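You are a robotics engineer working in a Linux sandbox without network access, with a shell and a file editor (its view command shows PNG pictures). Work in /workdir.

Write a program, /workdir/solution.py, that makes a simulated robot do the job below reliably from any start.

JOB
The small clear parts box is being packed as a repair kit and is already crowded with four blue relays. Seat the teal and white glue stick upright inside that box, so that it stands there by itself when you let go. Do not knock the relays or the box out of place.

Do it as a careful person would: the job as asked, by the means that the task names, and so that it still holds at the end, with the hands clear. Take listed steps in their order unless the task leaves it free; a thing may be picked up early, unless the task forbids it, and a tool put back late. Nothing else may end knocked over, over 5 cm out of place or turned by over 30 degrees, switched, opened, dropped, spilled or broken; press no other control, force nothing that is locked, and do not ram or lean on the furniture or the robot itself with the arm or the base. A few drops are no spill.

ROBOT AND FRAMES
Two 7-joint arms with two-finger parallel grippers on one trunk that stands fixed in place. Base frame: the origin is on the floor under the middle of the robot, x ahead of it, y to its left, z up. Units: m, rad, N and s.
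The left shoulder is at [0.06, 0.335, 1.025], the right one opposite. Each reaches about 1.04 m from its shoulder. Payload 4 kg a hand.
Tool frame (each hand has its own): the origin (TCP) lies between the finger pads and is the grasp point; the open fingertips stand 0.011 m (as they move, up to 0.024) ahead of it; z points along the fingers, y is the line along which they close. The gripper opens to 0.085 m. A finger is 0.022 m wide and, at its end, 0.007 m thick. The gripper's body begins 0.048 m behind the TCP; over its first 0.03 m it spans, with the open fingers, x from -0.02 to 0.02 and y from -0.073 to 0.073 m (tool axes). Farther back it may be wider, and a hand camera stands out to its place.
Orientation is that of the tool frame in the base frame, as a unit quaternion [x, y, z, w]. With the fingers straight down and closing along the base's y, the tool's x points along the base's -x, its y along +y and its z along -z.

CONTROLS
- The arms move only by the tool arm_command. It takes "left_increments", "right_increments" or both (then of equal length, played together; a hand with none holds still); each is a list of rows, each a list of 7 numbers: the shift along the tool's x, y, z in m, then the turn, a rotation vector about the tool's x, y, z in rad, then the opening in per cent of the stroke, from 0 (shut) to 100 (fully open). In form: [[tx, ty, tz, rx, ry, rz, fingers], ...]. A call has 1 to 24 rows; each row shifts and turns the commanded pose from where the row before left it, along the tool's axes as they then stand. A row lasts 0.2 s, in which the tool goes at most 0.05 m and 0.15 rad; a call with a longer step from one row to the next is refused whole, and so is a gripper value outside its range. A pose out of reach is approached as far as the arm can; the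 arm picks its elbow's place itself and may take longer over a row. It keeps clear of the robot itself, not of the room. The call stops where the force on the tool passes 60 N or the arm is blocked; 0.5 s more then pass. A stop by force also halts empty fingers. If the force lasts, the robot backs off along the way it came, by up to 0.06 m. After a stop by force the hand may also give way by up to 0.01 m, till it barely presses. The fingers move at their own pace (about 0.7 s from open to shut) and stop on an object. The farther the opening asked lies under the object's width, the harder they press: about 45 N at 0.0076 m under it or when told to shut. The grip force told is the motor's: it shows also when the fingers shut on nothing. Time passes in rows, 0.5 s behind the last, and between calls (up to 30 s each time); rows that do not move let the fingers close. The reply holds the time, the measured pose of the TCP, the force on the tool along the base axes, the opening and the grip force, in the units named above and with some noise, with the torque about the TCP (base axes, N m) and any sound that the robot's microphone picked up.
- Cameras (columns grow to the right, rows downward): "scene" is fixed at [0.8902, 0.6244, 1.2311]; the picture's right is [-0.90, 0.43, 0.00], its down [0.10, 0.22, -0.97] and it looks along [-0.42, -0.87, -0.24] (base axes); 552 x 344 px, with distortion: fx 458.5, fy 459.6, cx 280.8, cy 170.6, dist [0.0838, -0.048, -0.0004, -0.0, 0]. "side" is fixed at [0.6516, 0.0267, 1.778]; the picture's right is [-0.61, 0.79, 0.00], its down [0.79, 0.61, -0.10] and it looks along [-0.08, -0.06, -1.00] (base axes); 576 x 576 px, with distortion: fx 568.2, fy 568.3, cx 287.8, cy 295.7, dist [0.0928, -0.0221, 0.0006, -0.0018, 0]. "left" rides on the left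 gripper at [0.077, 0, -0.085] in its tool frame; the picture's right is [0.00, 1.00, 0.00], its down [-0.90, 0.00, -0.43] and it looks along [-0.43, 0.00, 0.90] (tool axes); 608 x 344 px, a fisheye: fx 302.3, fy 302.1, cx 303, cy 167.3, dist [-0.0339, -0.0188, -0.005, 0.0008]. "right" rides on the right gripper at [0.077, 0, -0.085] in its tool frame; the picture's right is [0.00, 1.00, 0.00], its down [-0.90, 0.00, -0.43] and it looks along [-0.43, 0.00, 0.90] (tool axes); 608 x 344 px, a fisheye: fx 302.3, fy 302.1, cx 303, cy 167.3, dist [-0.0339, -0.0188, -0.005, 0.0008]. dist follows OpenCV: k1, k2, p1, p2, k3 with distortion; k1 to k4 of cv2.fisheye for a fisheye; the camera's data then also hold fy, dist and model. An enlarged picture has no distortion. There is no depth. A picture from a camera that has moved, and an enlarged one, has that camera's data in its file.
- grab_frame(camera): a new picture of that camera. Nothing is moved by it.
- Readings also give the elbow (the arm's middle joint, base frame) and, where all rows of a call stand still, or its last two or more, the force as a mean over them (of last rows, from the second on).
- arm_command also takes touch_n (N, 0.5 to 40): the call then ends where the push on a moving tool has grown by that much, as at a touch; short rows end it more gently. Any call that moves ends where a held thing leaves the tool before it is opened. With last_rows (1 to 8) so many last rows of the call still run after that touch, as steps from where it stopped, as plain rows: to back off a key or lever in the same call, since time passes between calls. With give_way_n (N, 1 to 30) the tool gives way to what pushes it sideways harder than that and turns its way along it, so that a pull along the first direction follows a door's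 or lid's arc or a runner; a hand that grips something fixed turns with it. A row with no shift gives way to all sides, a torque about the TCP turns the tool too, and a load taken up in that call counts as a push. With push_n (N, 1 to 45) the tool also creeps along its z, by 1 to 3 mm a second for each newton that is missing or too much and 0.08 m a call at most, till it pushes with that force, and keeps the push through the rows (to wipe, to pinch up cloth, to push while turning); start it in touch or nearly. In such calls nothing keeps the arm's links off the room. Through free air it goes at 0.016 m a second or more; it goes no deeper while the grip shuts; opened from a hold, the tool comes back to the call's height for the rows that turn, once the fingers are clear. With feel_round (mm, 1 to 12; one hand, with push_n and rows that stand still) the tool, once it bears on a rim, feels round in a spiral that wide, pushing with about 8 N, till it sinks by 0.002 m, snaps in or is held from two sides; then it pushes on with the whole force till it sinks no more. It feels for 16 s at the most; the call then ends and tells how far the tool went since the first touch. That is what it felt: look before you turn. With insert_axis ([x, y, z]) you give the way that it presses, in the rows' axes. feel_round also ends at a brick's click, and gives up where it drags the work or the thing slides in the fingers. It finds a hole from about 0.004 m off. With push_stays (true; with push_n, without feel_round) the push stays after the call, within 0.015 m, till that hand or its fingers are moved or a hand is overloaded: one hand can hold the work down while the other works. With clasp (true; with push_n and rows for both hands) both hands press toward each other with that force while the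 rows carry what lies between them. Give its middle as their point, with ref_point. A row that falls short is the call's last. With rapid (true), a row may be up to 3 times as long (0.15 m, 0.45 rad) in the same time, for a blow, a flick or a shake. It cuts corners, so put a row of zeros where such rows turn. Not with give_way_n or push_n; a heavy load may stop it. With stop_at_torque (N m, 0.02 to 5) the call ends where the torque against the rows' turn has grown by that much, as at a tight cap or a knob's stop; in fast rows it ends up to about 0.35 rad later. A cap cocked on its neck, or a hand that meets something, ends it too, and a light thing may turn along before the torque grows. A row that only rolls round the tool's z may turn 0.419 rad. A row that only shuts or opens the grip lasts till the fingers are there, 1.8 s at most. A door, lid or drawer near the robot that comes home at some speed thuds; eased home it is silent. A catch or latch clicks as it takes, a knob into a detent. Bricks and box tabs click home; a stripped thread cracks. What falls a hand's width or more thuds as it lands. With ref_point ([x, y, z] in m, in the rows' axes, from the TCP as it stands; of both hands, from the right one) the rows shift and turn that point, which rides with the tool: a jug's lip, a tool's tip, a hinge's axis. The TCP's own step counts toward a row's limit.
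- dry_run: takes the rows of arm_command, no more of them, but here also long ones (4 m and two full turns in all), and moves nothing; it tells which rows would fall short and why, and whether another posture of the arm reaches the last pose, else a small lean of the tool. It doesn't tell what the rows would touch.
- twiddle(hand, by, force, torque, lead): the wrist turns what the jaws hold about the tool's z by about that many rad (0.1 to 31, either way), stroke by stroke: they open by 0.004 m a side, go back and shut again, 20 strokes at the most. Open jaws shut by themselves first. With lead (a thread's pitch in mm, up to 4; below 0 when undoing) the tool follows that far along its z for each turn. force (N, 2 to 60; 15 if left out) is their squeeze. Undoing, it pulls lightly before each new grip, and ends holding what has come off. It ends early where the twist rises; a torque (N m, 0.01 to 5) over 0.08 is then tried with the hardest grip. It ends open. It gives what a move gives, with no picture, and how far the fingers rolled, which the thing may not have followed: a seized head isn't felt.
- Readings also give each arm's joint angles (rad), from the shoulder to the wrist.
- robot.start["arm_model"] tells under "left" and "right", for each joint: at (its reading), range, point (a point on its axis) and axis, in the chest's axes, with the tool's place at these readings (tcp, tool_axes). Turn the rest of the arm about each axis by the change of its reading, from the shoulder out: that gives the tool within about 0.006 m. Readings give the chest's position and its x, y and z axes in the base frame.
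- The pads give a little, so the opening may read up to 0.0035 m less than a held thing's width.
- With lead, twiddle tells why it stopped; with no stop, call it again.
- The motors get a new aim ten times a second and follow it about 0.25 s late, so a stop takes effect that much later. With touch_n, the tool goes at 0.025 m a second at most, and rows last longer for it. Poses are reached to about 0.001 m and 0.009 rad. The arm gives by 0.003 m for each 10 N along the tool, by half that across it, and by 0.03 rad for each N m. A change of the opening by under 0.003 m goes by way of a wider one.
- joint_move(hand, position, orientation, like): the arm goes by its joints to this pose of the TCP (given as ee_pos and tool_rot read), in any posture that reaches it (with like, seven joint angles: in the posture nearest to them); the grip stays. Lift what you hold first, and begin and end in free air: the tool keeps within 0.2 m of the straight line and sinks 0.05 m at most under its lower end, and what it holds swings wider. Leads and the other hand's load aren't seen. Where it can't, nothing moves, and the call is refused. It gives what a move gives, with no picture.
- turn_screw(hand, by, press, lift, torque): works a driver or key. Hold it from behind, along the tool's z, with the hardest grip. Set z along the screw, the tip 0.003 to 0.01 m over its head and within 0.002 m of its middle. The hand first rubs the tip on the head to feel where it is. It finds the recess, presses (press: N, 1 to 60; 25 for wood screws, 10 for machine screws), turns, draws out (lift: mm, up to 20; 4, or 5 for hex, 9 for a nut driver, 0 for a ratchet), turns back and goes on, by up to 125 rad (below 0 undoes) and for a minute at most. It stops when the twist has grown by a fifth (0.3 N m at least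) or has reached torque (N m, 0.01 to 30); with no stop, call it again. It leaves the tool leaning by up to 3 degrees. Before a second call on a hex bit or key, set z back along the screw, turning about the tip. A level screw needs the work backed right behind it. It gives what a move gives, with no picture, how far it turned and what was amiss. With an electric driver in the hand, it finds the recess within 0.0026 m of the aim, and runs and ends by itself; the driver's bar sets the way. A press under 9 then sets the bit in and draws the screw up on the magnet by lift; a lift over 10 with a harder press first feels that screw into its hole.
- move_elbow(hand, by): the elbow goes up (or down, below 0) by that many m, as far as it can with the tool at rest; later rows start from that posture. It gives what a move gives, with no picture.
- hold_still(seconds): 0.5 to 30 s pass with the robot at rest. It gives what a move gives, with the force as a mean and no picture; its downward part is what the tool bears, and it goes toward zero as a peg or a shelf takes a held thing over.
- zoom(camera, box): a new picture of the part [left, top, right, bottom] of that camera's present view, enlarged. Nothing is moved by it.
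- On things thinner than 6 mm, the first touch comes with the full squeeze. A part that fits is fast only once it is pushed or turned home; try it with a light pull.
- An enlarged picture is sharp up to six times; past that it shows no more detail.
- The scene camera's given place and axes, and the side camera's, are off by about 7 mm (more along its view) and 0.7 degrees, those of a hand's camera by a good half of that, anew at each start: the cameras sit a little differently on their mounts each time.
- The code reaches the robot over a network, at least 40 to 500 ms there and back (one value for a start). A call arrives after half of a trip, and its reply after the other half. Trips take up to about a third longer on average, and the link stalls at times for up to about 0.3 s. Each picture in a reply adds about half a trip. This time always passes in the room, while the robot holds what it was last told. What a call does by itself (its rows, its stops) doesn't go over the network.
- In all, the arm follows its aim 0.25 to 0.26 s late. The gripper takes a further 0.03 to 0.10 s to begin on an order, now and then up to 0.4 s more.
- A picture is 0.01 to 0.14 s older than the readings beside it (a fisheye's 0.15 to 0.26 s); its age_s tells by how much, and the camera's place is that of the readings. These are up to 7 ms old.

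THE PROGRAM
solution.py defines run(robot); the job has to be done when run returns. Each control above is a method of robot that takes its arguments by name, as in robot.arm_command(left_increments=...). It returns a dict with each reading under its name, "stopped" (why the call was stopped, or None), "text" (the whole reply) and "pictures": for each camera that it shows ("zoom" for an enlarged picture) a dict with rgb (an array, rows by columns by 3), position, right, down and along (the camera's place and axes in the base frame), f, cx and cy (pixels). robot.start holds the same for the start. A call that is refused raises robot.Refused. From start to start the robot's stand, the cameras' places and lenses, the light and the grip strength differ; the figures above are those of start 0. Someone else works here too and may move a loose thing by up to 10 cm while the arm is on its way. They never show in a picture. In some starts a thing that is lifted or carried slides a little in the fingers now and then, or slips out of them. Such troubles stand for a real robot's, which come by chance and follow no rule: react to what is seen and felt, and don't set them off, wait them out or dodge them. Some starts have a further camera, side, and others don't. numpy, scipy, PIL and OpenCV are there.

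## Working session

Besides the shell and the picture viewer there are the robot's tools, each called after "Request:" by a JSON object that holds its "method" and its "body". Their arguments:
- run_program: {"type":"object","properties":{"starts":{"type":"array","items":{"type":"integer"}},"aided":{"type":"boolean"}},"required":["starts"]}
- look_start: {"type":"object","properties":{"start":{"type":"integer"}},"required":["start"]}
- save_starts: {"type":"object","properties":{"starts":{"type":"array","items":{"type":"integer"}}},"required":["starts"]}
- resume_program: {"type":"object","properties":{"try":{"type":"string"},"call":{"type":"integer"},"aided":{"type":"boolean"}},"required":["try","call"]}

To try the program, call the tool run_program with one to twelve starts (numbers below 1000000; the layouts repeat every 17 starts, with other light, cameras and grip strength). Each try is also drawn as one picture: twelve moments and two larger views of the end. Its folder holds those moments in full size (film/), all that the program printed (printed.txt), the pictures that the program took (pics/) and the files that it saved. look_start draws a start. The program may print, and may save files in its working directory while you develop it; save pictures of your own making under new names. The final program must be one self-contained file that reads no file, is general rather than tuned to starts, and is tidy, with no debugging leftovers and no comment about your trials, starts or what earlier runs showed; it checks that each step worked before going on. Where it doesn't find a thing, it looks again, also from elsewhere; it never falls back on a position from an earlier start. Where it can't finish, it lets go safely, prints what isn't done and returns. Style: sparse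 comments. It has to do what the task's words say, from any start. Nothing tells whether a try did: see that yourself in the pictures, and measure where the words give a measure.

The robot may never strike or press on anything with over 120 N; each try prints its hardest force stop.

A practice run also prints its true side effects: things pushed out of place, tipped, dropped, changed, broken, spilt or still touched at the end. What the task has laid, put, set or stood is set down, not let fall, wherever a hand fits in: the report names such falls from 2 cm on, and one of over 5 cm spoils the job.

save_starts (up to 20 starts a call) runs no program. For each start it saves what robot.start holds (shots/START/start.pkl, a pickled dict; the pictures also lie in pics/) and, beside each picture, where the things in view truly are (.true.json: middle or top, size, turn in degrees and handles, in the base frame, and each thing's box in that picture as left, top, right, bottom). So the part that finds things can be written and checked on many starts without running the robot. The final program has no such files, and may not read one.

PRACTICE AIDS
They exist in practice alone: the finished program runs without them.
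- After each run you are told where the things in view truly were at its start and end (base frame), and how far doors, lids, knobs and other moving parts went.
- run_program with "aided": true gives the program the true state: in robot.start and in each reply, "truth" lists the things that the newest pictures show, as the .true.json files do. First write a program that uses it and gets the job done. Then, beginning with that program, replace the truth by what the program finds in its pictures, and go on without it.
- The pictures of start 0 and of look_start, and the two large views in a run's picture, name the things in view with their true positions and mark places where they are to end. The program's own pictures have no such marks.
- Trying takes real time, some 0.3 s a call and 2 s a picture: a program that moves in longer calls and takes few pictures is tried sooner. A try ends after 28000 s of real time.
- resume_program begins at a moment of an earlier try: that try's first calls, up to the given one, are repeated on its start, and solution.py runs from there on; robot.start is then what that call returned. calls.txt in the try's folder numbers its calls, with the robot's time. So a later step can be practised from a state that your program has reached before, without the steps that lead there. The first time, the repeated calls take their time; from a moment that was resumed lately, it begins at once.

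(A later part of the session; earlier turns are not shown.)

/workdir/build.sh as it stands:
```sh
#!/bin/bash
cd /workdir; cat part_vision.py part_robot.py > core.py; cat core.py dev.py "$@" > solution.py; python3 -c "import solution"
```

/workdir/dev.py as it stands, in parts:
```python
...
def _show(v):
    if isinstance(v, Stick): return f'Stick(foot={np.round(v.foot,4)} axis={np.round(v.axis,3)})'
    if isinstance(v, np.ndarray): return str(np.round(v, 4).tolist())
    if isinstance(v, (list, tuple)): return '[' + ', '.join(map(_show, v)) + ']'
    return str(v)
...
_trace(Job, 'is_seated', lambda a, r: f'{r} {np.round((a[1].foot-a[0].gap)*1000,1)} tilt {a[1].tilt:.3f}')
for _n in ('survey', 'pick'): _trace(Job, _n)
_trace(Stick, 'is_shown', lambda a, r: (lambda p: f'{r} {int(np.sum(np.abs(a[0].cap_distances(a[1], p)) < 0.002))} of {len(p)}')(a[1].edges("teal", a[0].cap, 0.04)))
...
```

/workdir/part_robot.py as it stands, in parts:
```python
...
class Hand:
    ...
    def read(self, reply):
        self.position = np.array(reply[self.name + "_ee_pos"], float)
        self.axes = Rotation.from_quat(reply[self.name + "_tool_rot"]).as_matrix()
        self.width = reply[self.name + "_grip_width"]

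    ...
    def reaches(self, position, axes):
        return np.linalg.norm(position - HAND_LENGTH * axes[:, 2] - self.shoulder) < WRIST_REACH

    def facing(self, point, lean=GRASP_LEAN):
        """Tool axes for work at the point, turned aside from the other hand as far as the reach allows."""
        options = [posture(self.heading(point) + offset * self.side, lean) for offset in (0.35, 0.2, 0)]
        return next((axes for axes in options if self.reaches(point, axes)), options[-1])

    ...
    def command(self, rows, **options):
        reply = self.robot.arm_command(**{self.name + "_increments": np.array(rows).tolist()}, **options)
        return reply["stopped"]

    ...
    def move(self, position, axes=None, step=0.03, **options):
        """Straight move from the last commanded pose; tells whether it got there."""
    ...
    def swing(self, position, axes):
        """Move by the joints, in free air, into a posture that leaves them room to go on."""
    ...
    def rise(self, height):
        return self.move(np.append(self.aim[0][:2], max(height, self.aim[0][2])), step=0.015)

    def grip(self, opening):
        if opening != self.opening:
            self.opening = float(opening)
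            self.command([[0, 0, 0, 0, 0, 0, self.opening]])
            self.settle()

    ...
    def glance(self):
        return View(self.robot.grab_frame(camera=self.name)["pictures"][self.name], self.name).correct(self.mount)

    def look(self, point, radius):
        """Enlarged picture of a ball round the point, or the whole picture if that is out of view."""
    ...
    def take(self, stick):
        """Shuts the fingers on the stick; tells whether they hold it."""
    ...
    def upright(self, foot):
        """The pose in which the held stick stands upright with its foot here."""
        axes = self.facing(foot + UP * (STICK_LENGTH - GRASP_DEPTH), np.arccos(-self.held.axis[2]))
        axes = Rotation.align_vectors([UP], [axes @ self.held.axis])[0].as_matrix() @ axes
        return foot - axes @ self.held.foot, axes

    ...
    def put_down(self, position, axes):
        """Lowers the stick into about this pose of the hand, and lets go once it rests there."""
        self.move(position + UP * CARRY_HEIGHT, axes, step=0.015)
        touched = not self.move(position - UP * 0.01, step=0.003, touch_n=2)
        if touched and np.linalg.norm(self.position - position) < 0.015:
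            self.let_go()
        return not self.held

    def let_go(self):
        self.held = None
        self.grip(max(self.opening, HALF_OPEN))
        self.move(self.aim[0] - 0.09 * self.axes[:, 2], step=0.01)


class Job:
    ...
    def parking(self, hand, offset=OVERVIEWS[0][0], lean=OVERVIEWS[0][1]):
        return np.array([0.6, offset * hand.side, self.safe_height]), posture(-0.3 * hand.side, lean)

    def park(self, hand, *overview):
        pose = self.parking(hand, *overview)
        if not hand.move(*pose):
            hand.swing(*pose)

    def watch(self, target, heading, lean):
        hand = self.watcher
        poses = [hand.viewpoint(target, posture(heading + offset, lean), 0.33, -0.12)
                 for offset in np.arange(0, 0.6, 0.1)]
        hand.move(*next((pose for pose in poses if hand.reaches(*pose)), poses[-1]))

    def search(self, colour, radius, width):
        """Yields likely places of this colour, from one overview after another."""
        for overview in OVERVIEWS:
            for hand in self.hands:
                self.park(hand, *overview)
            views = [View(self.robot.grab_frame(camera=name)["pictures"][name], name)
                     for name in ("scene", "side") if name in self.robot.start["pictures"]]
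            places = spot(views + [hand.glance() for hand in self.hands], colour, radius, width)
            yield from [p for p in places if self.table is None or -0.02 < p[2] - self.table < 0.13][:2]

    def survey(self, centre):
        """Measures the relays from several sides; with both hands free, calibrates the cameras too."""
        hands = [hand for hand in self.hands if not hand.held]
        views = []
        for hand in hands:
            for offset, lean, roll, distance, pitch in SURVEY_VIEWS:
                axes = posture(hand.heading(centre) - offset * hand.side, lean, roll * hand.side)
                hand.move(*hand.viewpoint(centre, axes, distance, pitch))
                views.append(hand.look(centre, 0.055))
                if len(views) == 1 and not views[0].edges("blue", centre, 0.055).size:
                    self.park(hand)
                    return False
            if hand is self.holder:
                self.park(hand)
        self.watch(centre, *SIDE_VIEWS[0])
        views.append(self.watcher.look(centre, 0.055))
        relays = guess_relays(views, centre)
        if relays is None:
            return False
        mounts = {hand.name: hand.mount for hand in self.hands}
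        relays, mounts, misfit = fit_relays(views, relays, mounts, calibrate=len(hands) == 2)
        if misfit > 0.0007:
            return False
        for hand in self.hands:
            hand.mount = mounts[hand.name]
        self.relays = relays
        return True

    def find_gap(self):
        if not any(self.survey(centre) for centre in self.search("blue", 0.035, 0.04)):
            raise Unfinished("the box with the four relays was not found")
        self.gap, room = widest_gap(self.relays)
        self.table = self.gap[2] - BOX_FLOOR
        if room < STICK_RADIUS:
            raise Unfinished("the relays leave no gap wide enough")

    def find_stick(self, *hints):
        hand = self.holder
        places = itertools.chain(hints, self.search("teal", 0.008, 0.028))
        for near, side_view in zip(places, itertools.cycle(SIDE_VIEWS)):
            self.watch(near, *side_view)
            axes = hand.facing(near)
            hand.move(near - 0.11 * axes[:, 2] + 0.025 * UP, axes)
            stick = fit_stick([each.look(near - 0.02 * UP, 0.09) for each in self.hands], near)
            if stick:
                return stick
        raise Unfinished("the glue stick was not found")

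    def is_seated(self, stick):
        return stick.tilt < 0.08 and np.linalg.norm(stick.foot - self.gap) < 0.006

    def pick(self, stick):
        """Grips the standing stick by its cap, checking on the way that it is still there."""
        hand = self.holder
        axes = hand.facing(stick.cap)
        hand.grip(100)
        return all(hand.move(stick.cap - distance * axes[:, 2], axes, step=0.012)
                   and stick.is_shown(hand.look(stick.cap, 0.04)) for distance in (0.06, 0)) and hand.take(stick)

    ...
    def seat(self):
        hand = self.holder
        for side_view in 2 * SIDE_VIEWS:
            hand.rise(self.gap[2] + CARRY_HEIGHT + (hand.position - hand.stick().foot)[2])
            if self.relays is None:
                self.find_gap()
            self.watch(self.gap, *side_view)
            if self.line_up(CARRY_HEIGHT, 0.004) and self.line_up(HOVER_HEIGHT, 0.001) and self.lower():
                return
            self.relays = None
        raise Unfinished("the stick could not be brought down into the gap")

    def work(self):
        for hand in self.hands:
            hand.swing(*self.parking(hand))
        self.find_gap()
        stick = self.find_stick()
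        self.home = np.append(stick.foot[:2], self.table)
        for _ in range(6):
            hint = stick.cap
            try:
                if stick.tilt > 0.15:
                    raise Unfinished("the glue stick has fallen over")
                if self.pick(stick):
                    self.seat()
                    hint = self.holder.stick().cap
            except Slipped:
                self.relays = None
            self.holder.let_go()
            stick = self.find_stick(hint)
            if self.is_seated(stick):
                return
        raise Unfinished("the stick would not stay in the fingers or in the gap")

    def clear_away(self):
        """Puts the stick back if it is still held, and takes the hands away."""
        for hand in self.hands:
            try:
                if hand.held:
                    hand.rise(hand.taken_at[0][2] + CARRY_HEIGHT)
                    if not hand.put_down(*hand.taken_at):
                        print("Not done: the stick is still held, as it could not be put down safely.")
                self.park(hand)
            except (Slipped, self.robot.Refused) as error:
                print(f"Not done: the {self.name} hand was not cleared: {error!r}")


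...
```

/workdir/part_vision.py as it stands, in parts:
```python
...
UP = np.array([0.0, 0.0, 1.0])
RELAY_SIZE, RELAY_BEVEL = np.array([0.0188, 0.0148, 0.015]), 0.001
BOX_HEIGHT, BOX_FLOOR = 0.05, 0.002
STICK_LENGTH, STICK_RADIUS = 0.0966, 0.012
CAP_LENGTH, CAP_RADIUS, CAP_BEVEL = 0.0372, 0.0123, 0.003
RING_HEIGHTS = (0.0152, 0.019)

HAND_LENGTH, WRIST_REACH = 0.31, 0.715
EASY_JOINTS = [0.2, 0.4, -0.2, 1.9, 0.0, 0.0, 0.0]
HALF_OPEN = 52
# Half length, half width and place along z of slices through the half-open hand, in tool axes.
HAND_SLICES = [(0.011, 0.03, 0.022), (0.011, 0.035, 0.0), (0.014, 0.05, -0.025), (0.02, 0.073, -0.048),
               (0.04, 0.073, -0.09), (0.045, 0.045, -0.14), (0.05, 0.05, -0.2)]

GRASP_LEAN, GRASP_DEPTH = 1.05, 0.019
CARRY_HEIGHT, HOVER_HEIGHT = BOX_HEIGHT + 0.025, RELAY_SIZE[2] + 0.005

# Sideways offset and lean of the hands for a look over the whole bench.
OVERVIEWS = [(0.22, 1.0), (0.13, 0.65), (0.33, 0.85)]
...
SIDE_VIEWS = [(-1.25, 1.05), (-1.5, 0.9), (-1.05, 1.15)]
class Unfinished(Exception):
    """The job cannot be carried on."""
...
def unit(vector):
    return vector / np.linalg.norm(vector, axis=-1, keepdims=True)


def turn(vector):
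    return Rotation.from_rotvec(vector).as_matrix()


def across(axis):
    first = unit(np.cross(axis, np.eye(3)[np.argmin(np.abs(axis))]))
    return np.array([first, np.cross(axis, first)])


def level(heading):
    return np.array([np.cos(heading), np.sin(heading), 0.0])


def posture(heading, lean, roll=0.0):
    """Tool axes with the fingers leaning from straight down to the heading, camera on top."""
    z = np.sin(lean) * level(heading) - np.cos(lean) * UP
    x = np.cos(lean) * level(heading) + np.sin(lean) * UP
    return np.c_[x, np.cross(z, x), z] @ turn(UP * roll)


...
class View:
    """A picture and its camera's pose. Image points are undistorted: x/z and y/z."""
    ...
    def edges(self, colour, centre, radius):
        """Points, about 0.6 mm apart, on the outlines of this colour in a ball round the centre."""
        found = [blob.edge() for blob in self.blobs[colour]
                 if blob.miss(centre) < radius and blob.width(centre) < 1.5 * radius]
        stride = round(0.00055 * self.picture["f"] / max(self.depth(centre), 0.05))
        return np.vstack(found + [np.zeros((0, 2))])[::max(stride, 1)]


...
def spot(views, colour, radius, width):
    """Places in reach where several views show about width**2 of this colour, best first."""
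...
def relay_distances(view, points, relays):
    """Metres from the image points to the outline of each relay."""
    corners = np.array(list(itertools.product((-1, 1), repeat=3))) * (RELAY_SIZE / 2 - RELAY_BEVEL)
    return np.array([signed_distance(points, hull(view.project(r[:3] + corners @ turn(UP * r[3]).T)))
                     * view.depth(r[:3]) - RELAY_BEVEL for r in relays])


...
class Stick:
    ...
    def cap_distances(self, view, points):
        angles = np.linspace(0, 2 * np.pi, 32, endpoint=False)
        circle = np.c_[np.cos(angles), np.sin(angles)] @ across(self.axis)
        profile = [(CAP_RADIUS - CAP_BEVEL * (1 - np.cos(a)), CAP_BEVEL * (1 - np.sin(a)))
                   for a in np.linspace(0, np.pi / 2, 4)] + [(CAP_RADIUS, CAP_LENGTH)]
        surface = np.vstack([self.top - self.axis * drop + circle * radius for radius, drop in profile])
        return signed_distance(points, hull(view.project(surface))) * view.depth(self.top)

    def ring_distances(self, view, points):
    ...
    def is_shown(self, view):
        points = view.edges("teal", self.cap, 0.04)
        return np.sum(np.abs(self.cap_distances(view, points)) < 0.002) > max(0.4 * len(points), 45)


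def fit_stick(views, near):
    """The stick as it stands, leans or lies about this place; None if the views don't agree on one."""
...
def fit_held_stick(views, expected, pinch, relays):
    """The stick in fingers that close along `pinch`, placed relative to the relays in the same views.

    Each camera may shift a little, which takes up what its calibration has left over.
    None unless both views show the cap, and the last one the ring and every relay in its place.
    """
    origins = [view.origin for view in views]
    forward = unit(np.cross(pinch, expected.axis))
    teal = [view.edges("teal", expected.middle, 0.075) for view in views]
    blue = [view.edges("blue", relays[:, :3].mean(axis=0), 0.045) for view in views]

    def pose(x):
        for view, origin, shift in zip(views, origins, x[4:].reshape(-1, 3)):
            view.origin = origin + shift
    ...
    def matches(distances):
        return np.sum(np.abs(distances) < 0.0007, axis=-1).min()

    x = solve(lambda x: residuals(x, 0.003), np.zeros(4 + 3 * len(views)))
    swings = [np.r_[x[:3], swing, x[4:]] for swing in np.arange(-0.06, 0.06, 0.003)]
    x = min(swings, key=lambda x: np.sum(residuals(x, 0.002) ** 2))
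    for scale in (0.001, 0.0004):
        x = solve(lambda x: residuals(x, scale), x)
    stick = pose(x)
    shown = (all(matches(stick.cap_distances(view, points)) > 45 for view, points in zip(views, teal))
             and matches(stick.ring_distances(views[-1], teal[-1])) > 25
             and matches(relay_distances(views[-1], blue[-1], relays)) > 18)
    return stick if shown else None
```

View /tmp/o.jpg

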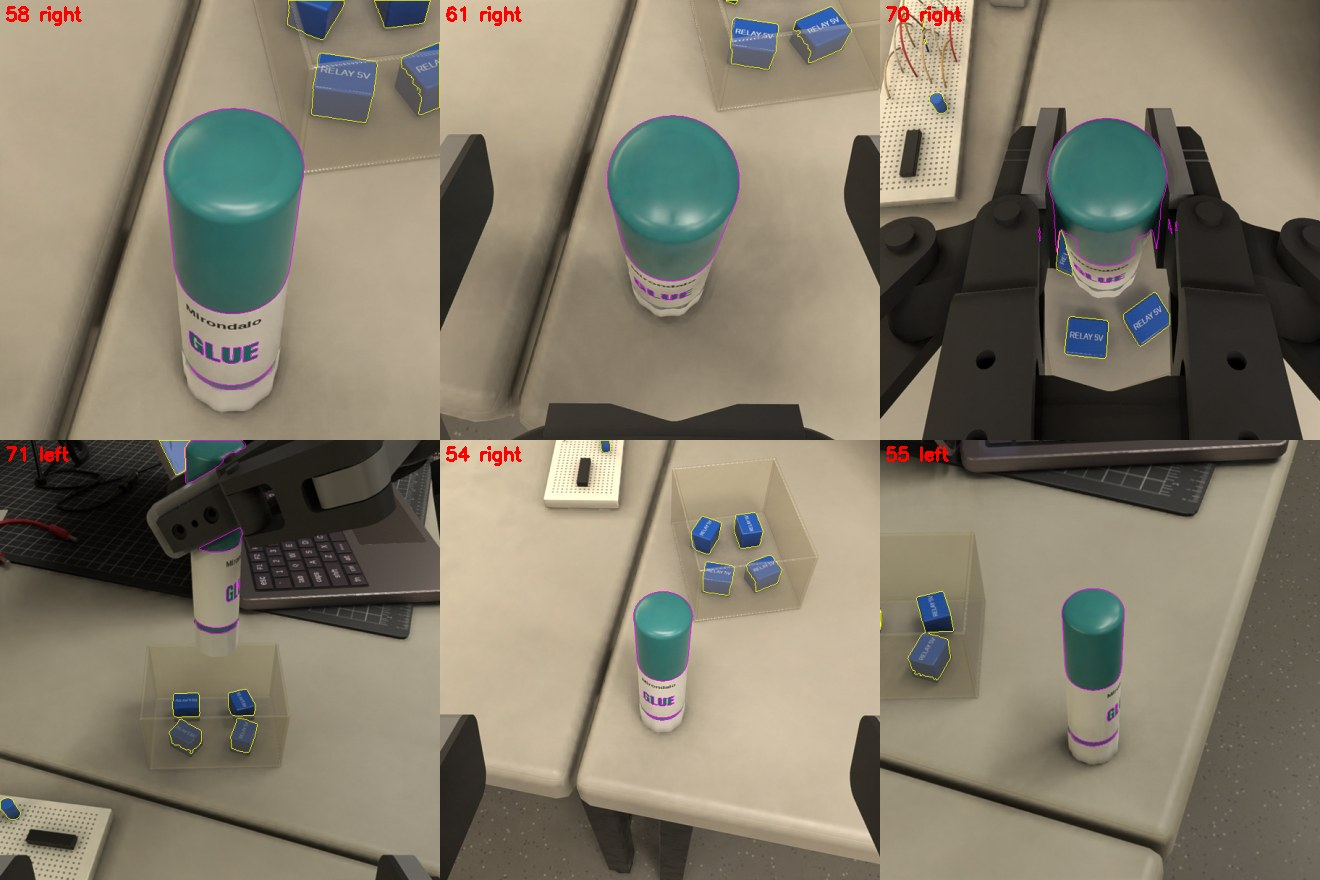

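```bash
cd /workdir && python3 - <<'EOF'
s=open('part_vision.py').read()
s=s.replace('''    None unless both views show the cap, and the last one the ring and every relay in its place.
''','''    None unless the holding hand's view shows the cap, and the side view the ring and every relay.
''')
s=s.replace('''    shown = (all(matches(stick.cap_distances(view, points)) > 45 for view, points in zip(views, teal))
             and matches(stick.ring_distances(views[-1], teal[-1])) > 25
             and matches(relay_distances(views[-1], blue[-1], relays)) > 18)
''','''    shown = (matches(stick.cap_distances(views[0], teal[0])) > 60
             and matches(stick.ring_distances(views[1], teal[1])) > 25
             and matches(relay_distances(views[1], blue[1], relays)) > 18)
''')
s=s.replace('''        points = view.edges("teal", self.cap, 0.04)
        return np.sum(np.abs(self.cap_distances(view, points)) < 0.002) > max(0.4 * len(points), 45)
''','''        return np.sum(np.abs(self.cap_distances(view, view.edges("teal", self.cap, 0.04))) < 0.002) > 70
''')
s=s.replace('''HALF_OPEN = 52
# Half length, half width and place along z of slices through the half-open hand, in tool axes.
HAND_SLICES = [(0.011, 0.03, 0.022), (0.011, 0.035, 0.0), (0.014, 0.05, -0.025), (0.02, 0.073, -0.048),
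               (0.04, 0.073, -0.09), (0.045, 0.045, -0.14), (0.05, 0.05, -0.2)]
''','''HALF_OPEN = 52
# Slices through the half-open hand and its camera, in tool axes: least and most x, half width, z.
HAND_SLICES = [(-0.011, 0.011, 0.029, 0.023), (-0.011, 0.011, 0.038, 0.0), (-0.015, 0.015, 0.055, -0.025),
               (-0.02, 0.02, 0.073, -0.048), (-0.04, 0.1, 0.045, -0.075), (-0.045, 0.1, 0.045, -0.12),
               (-0.05, 0.05, 0.05, -0.2)]
HAND_POINTS = np.array([(x, y, z) for low, high, half, z in HAND_SLICES
                        for x in np.linspace(low, high, 3) for y in (-half, 0, half)])
''')
s=s.replace("BOX_HEIGHT, BOX_FLOOR = 0.05, 0.002","BOX_HEIGHT, BOX_FLOOR, BOX_RADIUS = 0.05, 0.002, 0.06")
open('part_vision.py','w').write(s)

s=open('part_robot.py').read()
a=s.index('    def search(self'); b=s.index('    def survey(')
s=s[:a]+'''    def search(self, colour, radius, width):
        """Yields likely places of this colour, from one overview after another."""
        for overview in OVERVIEWS:
            for hand in self.hands:
                self.park(hand, *overview)
            views = [View(self.robot.grab_frame(camera=name)["pictures"][name], name)
                     for name in ("scene", "side") if name in self.robot.start["pictures"]]
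            yield from spot(views + [hand.glance() for hand in self.hands], colour, radius, width)[:3]

'''+s[b:]
s=s.replace('''        hands = [hand for hand in self.hands if not hand.held]
        views = []
''','''        if not spot([hand.look(centre, 0.07) for hand in self.hands], *RELAYS_PATCH):
            return False
        hands = [hand for hand in self.hands if not hand.held]
        views = []
''')
s=s.replace('''                if len(views) == 1 and not views[0].edges("blue", centre, 0.055).size:
                    self.park(hand)
                    return False
''','')
s=s.replace('self.search("blue", 0.035, 0.04)','self.search(*RELAYS_PATCH)')
s=s.replace('''        self.watch(centre, *SIDE_VIEWS[0])
        views.append(self.watcher.look(centre, 0.055))
''','''        self.watch(centre + UP * 0.01, *SIDE_VIEWS[0])
        views.append(self.watcher.look(centre, 0.055))
''')
s=s.replace("self.watch(self.gap, *side_view)","self.watch(self.gap + UP * 0.025, *side_view)")
a=s.index('    def find_stick('); b=s.index('    def is_seated(')
s=s[:a]+'''    def sight(self, cap):
        return fit_stick([hand.look(cap, 0.1) for hand in self.hands], cap)

    def find_stick(self):
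        for cap in self.search(*CAP_PATCH):
            stick = self.sight(cap)
            if stick and -0.01 < stick.foot[2] - self.table < BOX_HEIGHT + STICK_LENGTH:
                return stick
        raise Unfinished("the glue stick was not found")

    def inspect(self, stick, side_view):
        """The stick as both hands see it from close by; None if it has gone from there."""
        self.watch(stick.cap, *side_view)
        axes = self.holder.facing(stick.cap)
        self.holder.move(stick.cap - 0.11 * axes[:, 2] + 0.025 * UP, axes)
        return self.sight(stick.cap)

'''+s[b:]
a=s.index('    def work('); b=s.index('    def clear_away(')
s=s[:a]+'''    def clearance(self, position, axes):
        """How far the half-open hand stays above the table and the box."""
        points = position + HAND_POINTS @ axes.T
        over_box = np.linalg.norm(points[:, :2] - self.gap[:2], axis=1) < BOX_RADIUS
        return np.min(points[:, 2] - self.table - BOX_HEIGHT * over_box)

    def fallen_grips(self, stick):
        """Yields cost, hand and pose of the grips that can lift a lying or leaning stick."""
        for angle, lean in itertools.product(np.arange(0, 2 * np.pi, 0.05), np.arange(0.7, 2.3, 0.1)):
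            inward = [np.cos(angle), np.sin(angle)] @ across(stick.axis)
            frame = np.c_[inward, np.cross(stick.axis, inward), stick.axis]
            axes = frame @ posture(0, lean)
            if abs(axes[2, 1]) > 0.2 or axes[2, 2] > 0:
                continue
            fingertips = 0.023 * np.sin(lean) + 0.011 * abs(np.cos(lean))
            for depth, overlap in itertools.product((0.012, 0.02, 0.04, 0.06), (0.005, 0.008, 0.012, 0.02)):
                position = stick.top - stick.axis * depth + inward * (overlap - fingertips)
                standing = self.home + UP * STICK_LENGTH + (position - stick.top) @ frame
                cramped = max(0.01 - self.clearance(standing, posture(0, lean)), 0)
                cost = abs(lean - GRASP_LEAN) + 15 * (abs(depth - GRASP_DEPTH) + cramped) - 60 * overlap
                if self.clearance(position, axes) > 0.0015:
                    yield from ((cost, hand, position, axes) for hand in self.hands if hand.reaches(position, axes))

    def stand_up(self, stick):
        """Lifts the fallen stick and stands it where it stood at first."""
        grips = list(self.fallen_grips(stick))
        if not grips:
            raise Unfinished("the glue stick has fallen where no hand can grip it")
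        _, hand, position, axes = min(grips, key=lambda grip: grip[0])
        for each in self.hands:
            self.park(each)
        hand.grip(HALF_OPEN)
        above = position + 0.06 * unit(UP - axes[2, 1] * axes[:, 1])
        if hand.swing(np.append(above[:2], self.safe_height), axes) and hand.move(above, axes):
            hand.move(position, step=0.004, touch_n=2)
            if hand.take(stick):
                hand.rise(self.safe_height)
                hand.swing(*hand.upright(np.append(self.home[:2], self.safe_height - STICK_LENGTH)))
                if not hand.put_down(*hand.upright(self.home)):
                    raise Unfinished("the fallen glue stick could not be stood up")
        hand.grip(HALF_OPEN)
        hand.rise(self.safe_height)
        hand.swing(*self.parking(hand))

    def attempt(self, side_view):
        """One go at the job, from wherever the stick is; tells whether it then stands in the box."""
        stick = self.find_stick()
        if self.home is None:
            self.home = np.append(stick.foot[:2], self.table)
        stick = self.inspect(stick, side_view)
        if stick is None or self.is_seated(stick):
            return stick is not None
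        if stick.tilt > 0.15:
            self.stand_up(stick)
            return False
        if self.pick(stick):
            self.seat()
        self.holder.let_go()
        stick = self.sight(self.gap + UP * (STICK_LENGTH - GRASP_DEPTH))
        return stick is not None and self.is_seated(stick)

    def work(self):
        for hand in self.hands:
            hand.swing(*self.parking(hand))
        self.find_gap()
        for side_view in 3 * SIDE_VIEWS:
            try:
                if self.attempt(side_view):
                    return
            except Slipped:
                self.relays = None
                for hand in self.hands:
                    hand.rise(self.safe_height)
                    hand.grip(100)
        raise Unfinished("the stick would not stay in the fingers or in the gap")

'''+s[b:]
open('part_robot.py','w').write(s)
s=open('part_vision.py').read()
s=s.replace('''RING_HEIGHTS = (0.0152, 0.019)
''','''RING_HEIGHTS = (0.0152, 0.019)
# Colour, spread and root of the area by which a thing is spotted from afar.
RELAYS_PATCH, CAP_PATCH = ("blue", 0.035, 0.04), ("teal", 0.008, 0.028)
''')
open('part_vision.py','w').write(s)
s=open('dev.py').read()
s=s.replace("for _n in ('survey', 'pick')","for _n in ('survey', 'pick', 'attempt')")
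open('dev.py','w').write(s)
EOF
cat > fault_drop.py <<'EOF'


# Practice only: lets the stick fall once, at a place picked from the start's readings.
_seat = Job.seat
def _faulty_seat(self):
    if not getattr(self, 'dropped', False):
        self.dropped = True
        rng = np.random.default_rng(int(abs(self.robot.start['right_ee_pos'][0]) * 1e4))
        hand = self.holder; foot = hand.stick().foot
        kind = _KINDS[rng.integers(len(_KINDS))]
        hand.rise(hand.position[2] + 0.08)
        if kind == 'table':
            place = foot + [rng.uniform(0.02, 0.04), rng.uniform(-0.07, -0.02), 0.012]
        elif kind == 'box':
            place = self.gap + [rng.uniform(-0.012, 0.012), rng.uniform(-0.012, 0.012), rng.uniform(0.03, 0.07)]
        else:
            place = foot + [0, 0, rng.uniform(0.01, 0.05)]
        position, axes = hand.upright(place)
        hand.move(np.append(position[:2], hand.position[2]), axes)
        if kind == 'table':
            tip = turn(0.33 * level(rng.uniform(0, 2 * np.pi)))
            position, axes = place + tip @ (position - place), tip @ axes
        hand.move(position, axes)
        _F.write(f'FAULT drop {kind} {_show(hand.stick())}\n')
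        hand.command([[0, 0, 0, 0, 0, 0, 100]] * 3 + [[0, 0, -0.03, 0, 0, 0, 100]] * 2 + [[0, 0, 0, 0, 0, 0, 100]] * 5 + [[0, 0, 0, 0, 0, 0, 0]] * 5)
    return _seat(self)
Job.seat = _faulty_seat
_KINDS = ['table', 'table', 'box']
_grips = Job.fallen_grips
def _logged_grips(self, stick):
    g = list(_grips(self, stick))
    if g:
        c, h, p, a = min(g, key=lambda x: x[0])
        _F.write(f'GRIPS {len(g)} cost {c:.2f} {h.name} pos {_show(p)} z {_show(a[:,2])} lean {np.arccos(-a[:,2]@stick.axis):.2f} clearance {self.clearance(p,a):.4f}\n')
    return g
Job.fallen_grips = _logged_grips
EOF
./build.sh fault_drop.py
```

```text
(no output)
```

Request:
{"method": "run_program", "body": {"starts": [1,2,3,4], "aided": true}}

```text
start 1: the program ran to its end; ended at 148 s after 102 calls; force stops 0; side effects: glue stick tipped; picture: runs/010_start1/film.png
truly, at the start (base frame, m): glue stick middle [0.75, 0.02, 0.908], turned -90.0 degrees; clear parts box middle [0.87, -0.005, 0.885], turned -70.0 degrees
truly, at the end (base frame, m): glue stick middle [0.85, -0.002, 0.9], turned -117.0 degrees; clear parts box middle [0.866, -0.003, 0.885], turned -71.0 degrees; fn key middle [0.8, -0.211, 0.876], slid to -0.0 (shut 0.0, open 0.001); left ctrl key middle [0.807, -0.228, 0.876], slid to -0.0 (shut 0.0, open 0.001); left alt key middle [0.815, -0.246, 0.876], slid to -0.0 (shut 0.0, open 0.001); left shift key middle [0.821, -0.215, 0.876], slid to -0.0 (shut 0.0, open 0.001); menu key middle [0.823, -0.266, 0.876], slid to -0.0 (shut 0.0, open 0.001); z key middle [0.833, -0.243, 0.876], slid to -0.0 (shut 0.0, open 0.001); caps key middle [0.835, -0.204, 0.876], slid to -0.0 (shut 0.0, open 0.001); x key middle [0.84, -0.261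, 0.876], slid to -0.0 (shut 0.0, open 0.001); a key middle [0.845, -0.228, 0.876], slid to -0.0 (shut 0.0, open 0.001); tab key middle [0.85, -0.195, 0.876], slid to -0.0 (shut 0.0, open 0.001); s key middle [0.853, -0.245, 0.876], slid to -0.0 (shut 0.0, open 0.001); c key middle [0.848, -0.278, 0.876], slid to -0.0 (shut 0.0, open 0.001); q key middle [0.859, -0.217, 0.876], slid to -0.0 (shut 0.0, open 0.001); d key middle [0.86, -0.263, 0.876], slid to -0.0 (shut 0.0, open 0.001)
truly, parts that move: fn key slides from 0 (shut) to 1 (open) mm: -0 at the start, -0 to -0 on the way, -0 at the end; left ctrl key slides from 0 (shut) to 1 (open) mm: -0 at the start, -0 to -0 on the way, -0 at the end; left alt key slides from 0 (shut) to 1 (open) mm: -0 at the start, -0 to -0 on the way, -0 at the end; left shift key slides from 0 (shut) to 1 (open) mm: -0 at the start, -0 to -0 on the way, -0 at the end; menu key slides from 0 (shut) to 1 (open) mm: -0 at the start, -0 to -0 on the way, -0 at the end; z key slides from 0 (shut) to 1 (open) mm: -0 at the start, -0 to -0 on the way, -0 at the end; caps key slides from 0 (shut) to 1 (open) mm: -0 at the start, -0 to -0 on the way, -0 at the end; x key slides from 0 (shut) to 1 (open) mm: -0 at the start, -0 to -0 on the way, -0 at the end
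Not done: the glue stick does not stand in the box: the glue stick has fallen where no hand can grip it

start 2: the program ran to its end; ended at 349 s after 212 calls; force stops 0; side effects: glue stick tipped; picture: runs/010_start2/film.png
truly, at the start (base frame, m): glue stick middle [0.7, 0.02, 0.908], turned -90.0 degrees; clear parts box middle [0.82, -0.005, 0.885], turned -70.0 degrees; fn key middle [0.75, -0.211, 0.876], slid to -0.0 (shut 0.0, open 0.001); left ctrl key middle [0.757, -0.229, 0.876], slid to -0.0 (shut 0.0, open 0.001); left shift key middle [0.771, -0.215, 0.876], slid to -0.0 (shut 0.0, open 0.001); left alt key middle [0.765, -0.246, 0.876], slid to -0.0 (shut 0.0, open 0.001); caps key middle [0.785, -0.204, 0.876], slid to -0.0 (shut 0.0, open 0.001); menu key middle [0.773, -0.266, 0.876], slid to -0.0 (shut 0.0, open 0.001); z key middle [0.783, -0.244, 0.876], slid to -0.0 (shut 0.0, open 0.001); tab key middle [0.8, -0.195, 0.876], slid to -0.0 (shut 0.0, open 0.001); a key middle [0.795, -0.228, 0.876], slid to -0.0 (shut 0.0, open 0.001); x key middle [0.79, -0.261, 0.876], slid to -0.0 (shut 0.0, open 0.001)
truly, at the end (base frame, m): glue stick middle [0.781, -0.064, 0.873], turned 30.0 degrees; clear parts box middle [0.82, -0.005, 0.885], turned -70.0 degrees; fn key middle [0.75, -0.211, 0.876], slid to -0.0 (shut 0.0, open 0.001); left ctrl key middle [0.757, -0.229, 0.876], slid to -0.0 (shut 0.0, open 0.001); left alt key middle [0.765, -0.246, 0.876], slid to -0.0 (shut 0.0, open 0.001); left shift key middle [0.771, -0.215, 0.876], slid to -0.0 (shut 0.0, open 0.001); menu key middle [0.773, -0.266, 0.876], slid to -0.0 (shut 0.0, open 0.001); z key middle [0.783, -0.244, 0.876], slid to -0.0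 (shut 0.0, open 0.001); caps key middle [0.785, -0.204, 0.876], slid to -0.0 (shut 0.0, open 0.001); x key middle [0.79, -0.261, 0.876], slid to -0.0 (shut 0.0, open 0.001); a key middle [0.795, -0.228, 0.876], slid to -0.0 (shut 0.0, open 0.001); tab key middle [0.8, -0.195, 0.876], slid to -0.0 (shut 0.0, open 0.001); s key middle [0.802, -0.245, 0.876], slid to -0.0 (shut 0.0, open 0.001); c key middle [0.798, -0.278, 0.876], slid to -0.0 (shut 0.0, open 0.001); q key middle [0.809, -0.217, 0.876], slid to -0.0 (shut 0.0, open 0.001); d key middle [0.81, -0.263, 0.876], slid to -0.0 (shut 0.0, open 0.001)
truly, parts that move: fn key slides from 0 (shut) to 1 (open) mm: -0 at the start, -0 to -0 on the way, -0 at the end; left ctrl key slides from 0 (shut) to 1 (open) mm: -0 at the start, -0 to -0 on the way, -0 at the end; left shift key slides from 0 (shut) to 1 (open) mm: -0 at the start, -0 to -0 on the way, -0 at the end; left alt key slides from 0 (shut) to 1 (open) mm: -0 at the start, -0 to -0 on the way, -0 at the end; caps key slides from 0 (shut) to 1 (open) mm: -0 at the start, -0 to -0 on the way, -0 at the end; menu key slides from 0 (shut) to 1 (open) mm: -0 at the start, -0 to -0 on the way, -0 at the end; z key slides from 0 (shut) to 1 (open) mm: -0 at the start, -0 to -0 on the way, -0 at the end; tab key slides from 0 (shut) to 1 (open) mm: -0 at the start, -0 to -0 on the way, -0 at the end
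Not done: the glue stick does not stand in the box: the glue stick has fallen where no hand can grip it

start 3: the program ran to its end; ended at 239 s after 135 calls; force stops 0; side effects: glue stick tipped; picture: runs/010_start3/film.png
truly, at the start (base frame, m): glue stick middle [0.65, 0.02, 0.908], turned -90.0 degrees; clear parts box middle [0.77, -0.005, 0.885], turned -70.0 degrees; fn key middle [0.7, -0.211, 0.876], slid to -0.0 (shut 0.0, open 0.001); left ctrl key middle [0.707, -0.229, 0.876], slid to -0.0 (shut 0.0, open 0.001); left shift key middle [0.721, -0.215, 0.876], slid to -0.0 (shut 0.0, open 0.001); left alt key middle [0.715, -0.246, 0.876], slid to -0.0 (shut 0.0, open 0.001); caps key middle [0.735, -0.204, 0.876], slid to -0.0 (shut 0.0, open 0.001); menu key middle [0.723, -0.266, 0.876], slid to -0.0 (shut 0.0, open 0.001); z key middle [0.733, -0.244, 0.876], slid to -0.0 (shut 0.0, open 0.001); tab key middle [0.75, -0.195, 0.876], slid to -0.0 (shut 0.0, open 0.001); a key middle [0.745, -0.228, 0.876], slid to -0.0 (shut 0.0, open 0.001); x key middle [0.74, -0.261, 0.876], slid to -0.0 (shut 0.0, open 0.001); s key middle [0.752, -0.245, 0.876], slid to -0.0 (shut 0.0, open 0.001); q key middle [0.759, -0.217, 0.876], slid to -0.0 (shut 0.0, open 0.001); backtick key middle [0.764, -0.184, 0.876], slid to -0.0 (shut 0.0, open 0.001); c key middle [0.748, -0.278, 0.876], slid to -0.0 (shut 0.0, open 0.001)
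truly, at the end (base frame, m): glue stick middle [0.636, 0.001, 0.872], turned -84.0 degrees; clear parts box middle [0.77, -0.005, 0.885], turned -70.0 degrees; fn key middle [0.7, -0.211, 0.876], slid to -0.0 (shut 0.0, open 0.001); left ctrl key middle [0.707, -0.229, 0.876], slid to -0.0 (shut 0.0, open 0.001); left alt key middle [0.715, -0.246, 0.876], slid to -0.0 (shut 0.0, open 0.001); left shift key middle [0.721, -0.215, 0.876], slid to -0.0 (shut 0.0, open 0.001); menu key middle [0.723, -0.266, 0.876], slid to -0.0 (shut 0.0, open 0.001); z key middle [0.733, -0.244, 0.876], slid to -0.0 (shut 0.0, open 0.001); caps key middle [0.735, -0.204, 0.876], slid to -0.0 (shut 0.0, open 0.001); a key middle [0.745, -0.228, 0.876], slid to -0.0 (shut 0.0, open 0.001); x key middle [0.74, -0.261, 0.876], slid to -0.0 (shut 0.0, open 0.001); tab key middle [0.75, -0.195, 0.876], slid to -0.0 (shut 0.0, open 0.001); s key middle [0.752, -0.245, 0.876], slid to -0.0 (shut 0.0, open 0.001); q key middle [0.759, -0.217, 0.876], slid to -0.0 (shut 0.0, open 0.001); c key middle [0.748, -0.278, 0.876], slid to -0.0 (shut 0.0, open 0.001); d key middle [0.76, -0.263, 0.876], slid to -0.0 (shut 0.0, open 0.001)
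truly, parts that move: fn key slides from 0 (shut) to 1 (open) mm: -0 at the start, -0 to -0 on the way, -0 at the end; left ctrl key slides from 0 (shut) to 1 (open) mm: -0 at the start, -0 to -0 on the way, -0 at the end; left shift key slides from 0 (shut) to 1 (open) mm: -0 at the start, -0 to -0 on the way, -0 at the end; left alt key slides from 0 (shut) to 1 (open) mm: -0 at the start, -0 to -0 on the way, -0 at the end; caps key slides from 0 (shut) to 1 (open) mm: -0 at the start, -0 to -0 on the way, -0 at the end; menu key slides from 0 (shut) to 1 (open) mm: -0 at the start, -0 to -0 on the way, -0 at the end; z key slides from 0 (shut) to 1 (open) mm: -0 at the start, -0 to -0 on the way, -0 at the end; tab key slides from 0 (shut) to 1 (open) mm: -0 at the start, -0 to -0 on the way, -0 at the end
Not done: the glue stick does not stand in the box: the fallen glue stick could not be stood up

start 4: the program ran to its end; ended at 462 s after 304 calls; force stops 0; side effects: glue stick tipped; picture: runs/010_start4/film.png
truly, at the start (base frame, m): glue stick middle [0.75, 0.02, 0.908], turned -90.0 degrees; clear parts box middle [0.87, -0.005, 0.885], turned -70.0 degrees
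truly, at the end (base frame, m): glue stick middle [0.73, -0.022, 0.872], turned 49.0 degrees; clear parts box middle [0.87, -0.005, 0.885], turned -70.0 degrees; fn key middle [0.8, -0.211, 0.876], slid to -0.0 (shut 0.0, open 0.001); left ctrl key middle [0.807, -0.229, 0.876], slid to -0.0 (shut 0.0, open 0.001); left alt key middle [0.815, -0.246, 0.876], slid to -0.0 (shut 0.0, open 0.001); left shift key middle [0.821, -0.215, 0.876], slid to -0.0 (shut 0.0, open 0.001); menu key middle [0.823, -0.266, 0.876], slid to -0.0 (shut 0.0, open 0.001); z key middle [0.833, -0.244, 0.876], slid to -0.0 (shut 0.0, open 0.001); caps key middle [0.835, -0.204, 0.876], slid to -0.0 (shut 0.0, open 0.001); x key middle [0.84, -0.261, 0.876], slid to -0.0 (shut 0.0, open 0.001); a key middle [0.845, -0.228, 0.876], slid to -0.0 (shut 0.0, open 0.001); tab key middle [0.85, -0.195, 0.876], slid to -0.0 (shut 0.0, open 0.001); s key middle [0.852, -0.245, 0.876], slid to -0.0 (shut 0.0, open 0.001); c key middle [0.848, -0.278, 0.876], slid to -0.0 (shut 0.0, open 0.001); q key middle [0.859, -0.217, 0.876], slid to -0.0 (shut 0.0, open 0.001); d key middle [0.86, -0.263, 0.876], slid to -0.0 (shut 0.0, open 0.001)
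truly, parts that move: fn key slides from 0 (shut) to 1 (open) mm: -0 at the start, -0 to -0 on the way, -0 at the end; left ctrl key slides from 0 (shut) to 1 (open) mm: -0 at the start, -0 to -0 on the way, -0 at the end; left alt key slides from 0 (shut) to 1 (open) mm: -0 at the start, -0 to -0 on the way, -0 at the end; left shift key slides from 0 (shut) to 1 (open) mm: -0 at the start, -0 to -0 on the way, -0 at the end; menu key slides from 0 (shut) to 1 (open) mm: -0 at the start, -0 to -0 on the way, -0 at the end; z key slides from 0 (shut) to 1 (open) mm: -0 at the start, -0 to -0 on the way, -0 at the end; caps key slides from 0 (shut) to 1 (open) mm: -0 at the start, -0 to -0 on the way, -0 at the end; x key slides from 0 (shut) to 1 (open) mm: -0 at the start, -0 to -0 on the way, -0 at the end
Not done: the glue stick does not stand in the box: the stick would not stay in the fingers or in the gap
```

```bash
cd /workdir && for s in 1 2; do echo "=== $s"; sed -n '/FAULT/,$p' runs/010_start$s/dev.txt | grep -vE "grab_frame|zoom left|^SPOT" | cut -c1-175 | head -48; done
```

```text
=== 1
FAULT drop box Stick(foot=[0.876  0.0038 0.9048] axis=[ 0.004 -0.001  1.   ])
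  74 t=106.7 arm_command right [0.8241, 0.0013, 1.0116] w=0.0 j=[1.026, 1.007, 1.033, 1.236, -0.857, 0.293, 0.016]  
  75 t=107.9 arm_command right [0.8239, 0.0015, 1.044] w=0.0 j=[1.035, 0.981, 1.082, 1.196, -0.826, 0.37, -0.016]  
  77 t=111.4 arm_command right [0.824, 0.0011, 1.1452] w=0.0 j=[1.018, 0.918, 1.216, 0.998, -0.761, 0.628, -0.099]  
  79 t=114.4 arm_command right [0.8239, 0.0015, 1.1453] w=0.0846 j=[1.018, 0.918, 1.215, 1.0, -0.761, 0.627, -0.099]  
  81 t=117.5 arm_command left [0.6936, 0.1956, 1.1447] w=0.0854 j=[-0.517, 0.73, -0.644, 1.105, -0.642, 1.175, 1.503]  
  83 t=121.9 arm_command right [0.599, -0.2192, 1.1445] w=0.0846 j=[0.784, 0.0, 0.679, 2.016, -0.901, 0.211, 0.997]  
  85 t=126.0 arm_command left [0.5996, 0.2209, 1.1459] w=0.0854 j=[-0.478, 0.042, -0.6, 1.974, -0.763, 0.199, 0.869]  
  91 zoom right [('glue ', [0.85, -0.002, 0.9], 55), ('clear', [0.866, -0.003, 0.885], 0)]
FIT_STICK Stick(foot=[ 0.8859 -0.0169  0.8706] axis=[-0.738  0.343  0.581])
  93 t=131.9 arm_command left [0.7863, 0.1649, 1.0794] w=0.0854 j=[-0.22, 1.031, -0.524, 0.517, -0.419, 1.389, 1.314]  
  95 t=136.4 arm_command right [0.7334, 0.0026, 0.9956] w=0.0846 j=[0.62, 0.696, -0.059, 1.559, -1.408, -0.538, 1.094]  
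  97 zoom right [('glue ', [0.85, -0.002, 0.9], 55), ('clear', [0.866, -0.003, 0.885], 0)]
FIT_STICK Stick(foot=[ 0.885  -0.0192  0.87  ] axis=[-0.729  0.351  0.587])
IS_SEATED False [ 17.  -15.6   8.7] tilt 0.943
Not done: the glue stick does not stand in the box: the glue stick has fallen where no hand can grip it
  99 t=142.5 arm_command right [0.599, -0.2206, 1.1455] w=0.0846 j=[0.752, 0.0, 0.654, 2.009, -0.888, 0.22, 0.984]  
  101 t=146.6 arm_command left [0.5998, 0.2199, 1.146] w=0.0854 j=[-0.463, 0.04, -0.585, 1.976, -0.791, 0.195, 0.894]  
cpu 7
=== 2
FAULT drop table Stick(foot=[ 0.7381 -0.0491  0.8723] axis=[ 0.21  -0.246  0.946])
  74 t=116.0 arm_command right [0.7097, -0.0793, 0.9843] w=0.0 j=[0.764, 0.583, 0.52, 1.712, -1.239, 0.141, 0.637]  
  75 t=117.7 arm_command right [0.7113, -0.0799, 1.0485] w=0.0 j=[0.962, 0.565, 0.853, 1.62, -0.991, 0.377, 0.326]  
  77 t=121.5 arm_command right [0.7106, -0.0808, 1.1459] w=0.0 j=[1.07, 0.531, 1.089, 1.424, -0.799, 0.654, 0.096]  
  79 t=124.8 arm_command right [0.7107, -0.0808, 1.1455] w=0.085 j=[1.07, 0.531, 1.089, 1.426, -0.799, 0.653, 0.096]  
  81 t=128.2 arm_command left [0.6423, 0.1948, 1.1445] w=0.0852 j=[-0.564, 0.592, -0.576, 1.323, -0.782, 1.157, 1.632]  
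  83 t=132.0 arm_command right [0.599, -0.2212, 1.1453] w=0.085 j=[0.951, -0.007, 0.853, 2.016, -0.883, 0.215, 0.984]  
  85 t=136.3 arm_command left [0.6006, 0.2201, 1.1452] w=0.0852 j=[-0.403, 0.04, -0.524, 1.972, -0.784, 0.202, 0.887]  
  91 zoom right [('glue ', [0.781, -0.064, 0.873], 90), ('clear', [0.82, -0.005, 0.885], 0)]
FIT_STICK Stick(foot=[ 0.7563 -0.0228  0.8727] axis=[ 0.503 -0.864 -0.002])
  93 t=144.1 arm_command left [0.7679, 0.0674, 1.0357] w=0.0852 j=[-0.108, 1.051, -0.546, 0.63, -0.401, 1.26, 1.36]  
  95 t=149.4 arm_command right [0.7011, -0.087, 0.9515] w=0.085 j=[1.246, 0.922, 1.087, 1.855, -2.639, 0.209, 1.784]  
  97 zoom right [('glue ', [0.781, -0.064, 0.873], 90), ('clear', [0.82, -0.005, 0.885], 0)]
FIT_STICK Stick(foot=[ 0.7559 -0.0228  0.8739] axis=[ 0.506 -0.862 -0.023])
IS_SEATED False [-61.7 -18.9  11.9] tilt 1.594
GRIPS 3 cost 1.90 left pos [0.7958, -0.0979, 0.8921] z [0.3785, -0.3405, -0.8607] lean 2.10 clearance 0.0018
  99 t=156.6 arm_command right [0.5993, -0.222, 1.1472] w=0.085 j=[0.852, -0.005, 0.752, 2.005, -0.822, 0.218, 0.92]  
  101 t=161.1 arm_command left [0.6002, 0.2206, 1.1451] w=0.0852 j=[-0.464, 0.044, -0.586, 1.976, -0.784, 0.195, 0.894]  
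  103 t=164.1 arm_command left [0.6005, 0.2206, 1.1448] w=0.044 j=[-0.463, 0.044, -0.585, 1.974, -0.777, 0.197, 0.888]  
  joint_move REFUSED it found no way there; nothing moved
  106 t=170.1 arm_command left [0.7623, -0.0632, 1.1441] w=0.044 j=[0.461, 1.03, -0.154, 0.023, 0.031, 1.499, 0.503]  
FINISH short left by [-24.4  40.2  -1.1]
  108 t=172.6 arm_command left [0.7615, -0.0619, 1.1451] w=0.044 j=[0.457, 1.009, -0.147, 0.068, 0.023, 1.475, 0.503]  
  110 t=179.9 joint_move left [0.6, 0.2202, 1.145] w=0.044 j=[-0.469, 0.044, -0.592, 1.972, -0.777, 0.201, 0.881]  
ATTEMPT False
  112 t=182.5 arm_command right [0.5997, -0.2221, 1.1467] w=0.085 j=[0.85, -0.003, 0.75, 2.005, -0.824, 0.218, 0.922]  
  114 t=185.1 arm_command left [0.6002, 0.2201, 1.145] w=0.044 j=[-0.468, 0.044, -0.59, 1.972, -0.773, 0.201, 0.878]  
  120 zoom right [('glue ', [0.781, -0.064, 0.873], 90), ('clear', [0.82, -0.005, 0.885], 0)]
FIT_STICK Stick(foot=[ 0.7567 -0.0228  0.8722] axis=[ 0.504 -0.864  0.003])
  122 t=192.6 arm_command left [0.698, 0.0806, 0.9889] w=0.044 j=[-0.579, 1.052, -1.117, 1.621, -0.468, 0.23, 1.595]  
  124 t=198.0 arm_command right [0.6991, -0.0888, 0.9527] w=0.085 j=[1.248, 0.915, 1.086, 1.859, -2.651, 0.201, 1.805]  
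  126 zoom right [('glue ', [0.781, -0.064, 0.873], 90), ('clear', [0.82, -0.005, 0.885], 0)]
FIT_STICK Stick(foot=[ 0.756  -0.0228  0.8737] axis=[ 0.506 -0.862 -0.022])
IS_SEATED False [-61.5 -18.9  11.7] tilt 1.593
GRIPS 3 cost 1.90 left pos [0.7959, -0.0979, 0.8919] z [0.3789, -0.3412, -0.8603] lean 2.10 clearance 0.0017
  128 t=205.2 arm_command right [0.5995, -0.2198, 1.1446] w=0.085 j=[0.768, 0.002, 0.663, 2.011, -0.873, 0.209, 0.965]  
  130 t=209.4 arm_command left [0.6003, 0.2187, 1.1451] w=0.044 j=[-0.592, 0.052, -0.731, 1.972, -0.698, 0.178, 0.805]  
  joint_move REFUSED it found no way there; nothing moved
  133 t=215.5 arm_command left [0.7627, -0.062, 1.1451] w=0.044 j=[0.456, 1.023, -0.244, 0.042, 0.117, 1.487, 0.501]  
FINISH short left by [-24.   41.4   0.2]
  135 t=218.2 arm_command left [0.7627, -0.0619, 1.1452] w=0.044 j=[0.456, 1.021, -0.244, 0.042, 0.117, 1.485, 0.501]  
  137 t=225.6 joint_move left [0.6001, 0.22, 1.1453] w=0.044 j=[-0.497, 0.044, -0.627, 1.974, -0.737, 0.19, 0.845]  
ATTEMPT False
  139 t=228.1 arm_command right [0.6001, -0.2196, 1.1448] w=0.085 j=[0.766, 0.003, 0.663, 2.009, -0.869, 0.211, 0.962]  
  141 t=230.7 arm_command left [0.6001, 0.2198, 1.1451] w=0.044 j=[-0.496, 0.045, -0.625, 1.972, -0.735, 0.19, 0.843]  
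  147 zoom right [('glue ', [0.781, -0.064, 0.873], 90), ('clear', [0.82, -0.005, 0.885], 0)]
FIT_STICK Stick(foot=[ 0.7564 -0.0229  0.8723] axis=[ 0.503 -0.864  0.006])
  149 t=238.3 arm_command left [0.739, 0.0833, 1.0127] w=0.044 j=[-0.379, 0.997, -0.84, 1.166, -0.419, 0.785, 1.489]  
```

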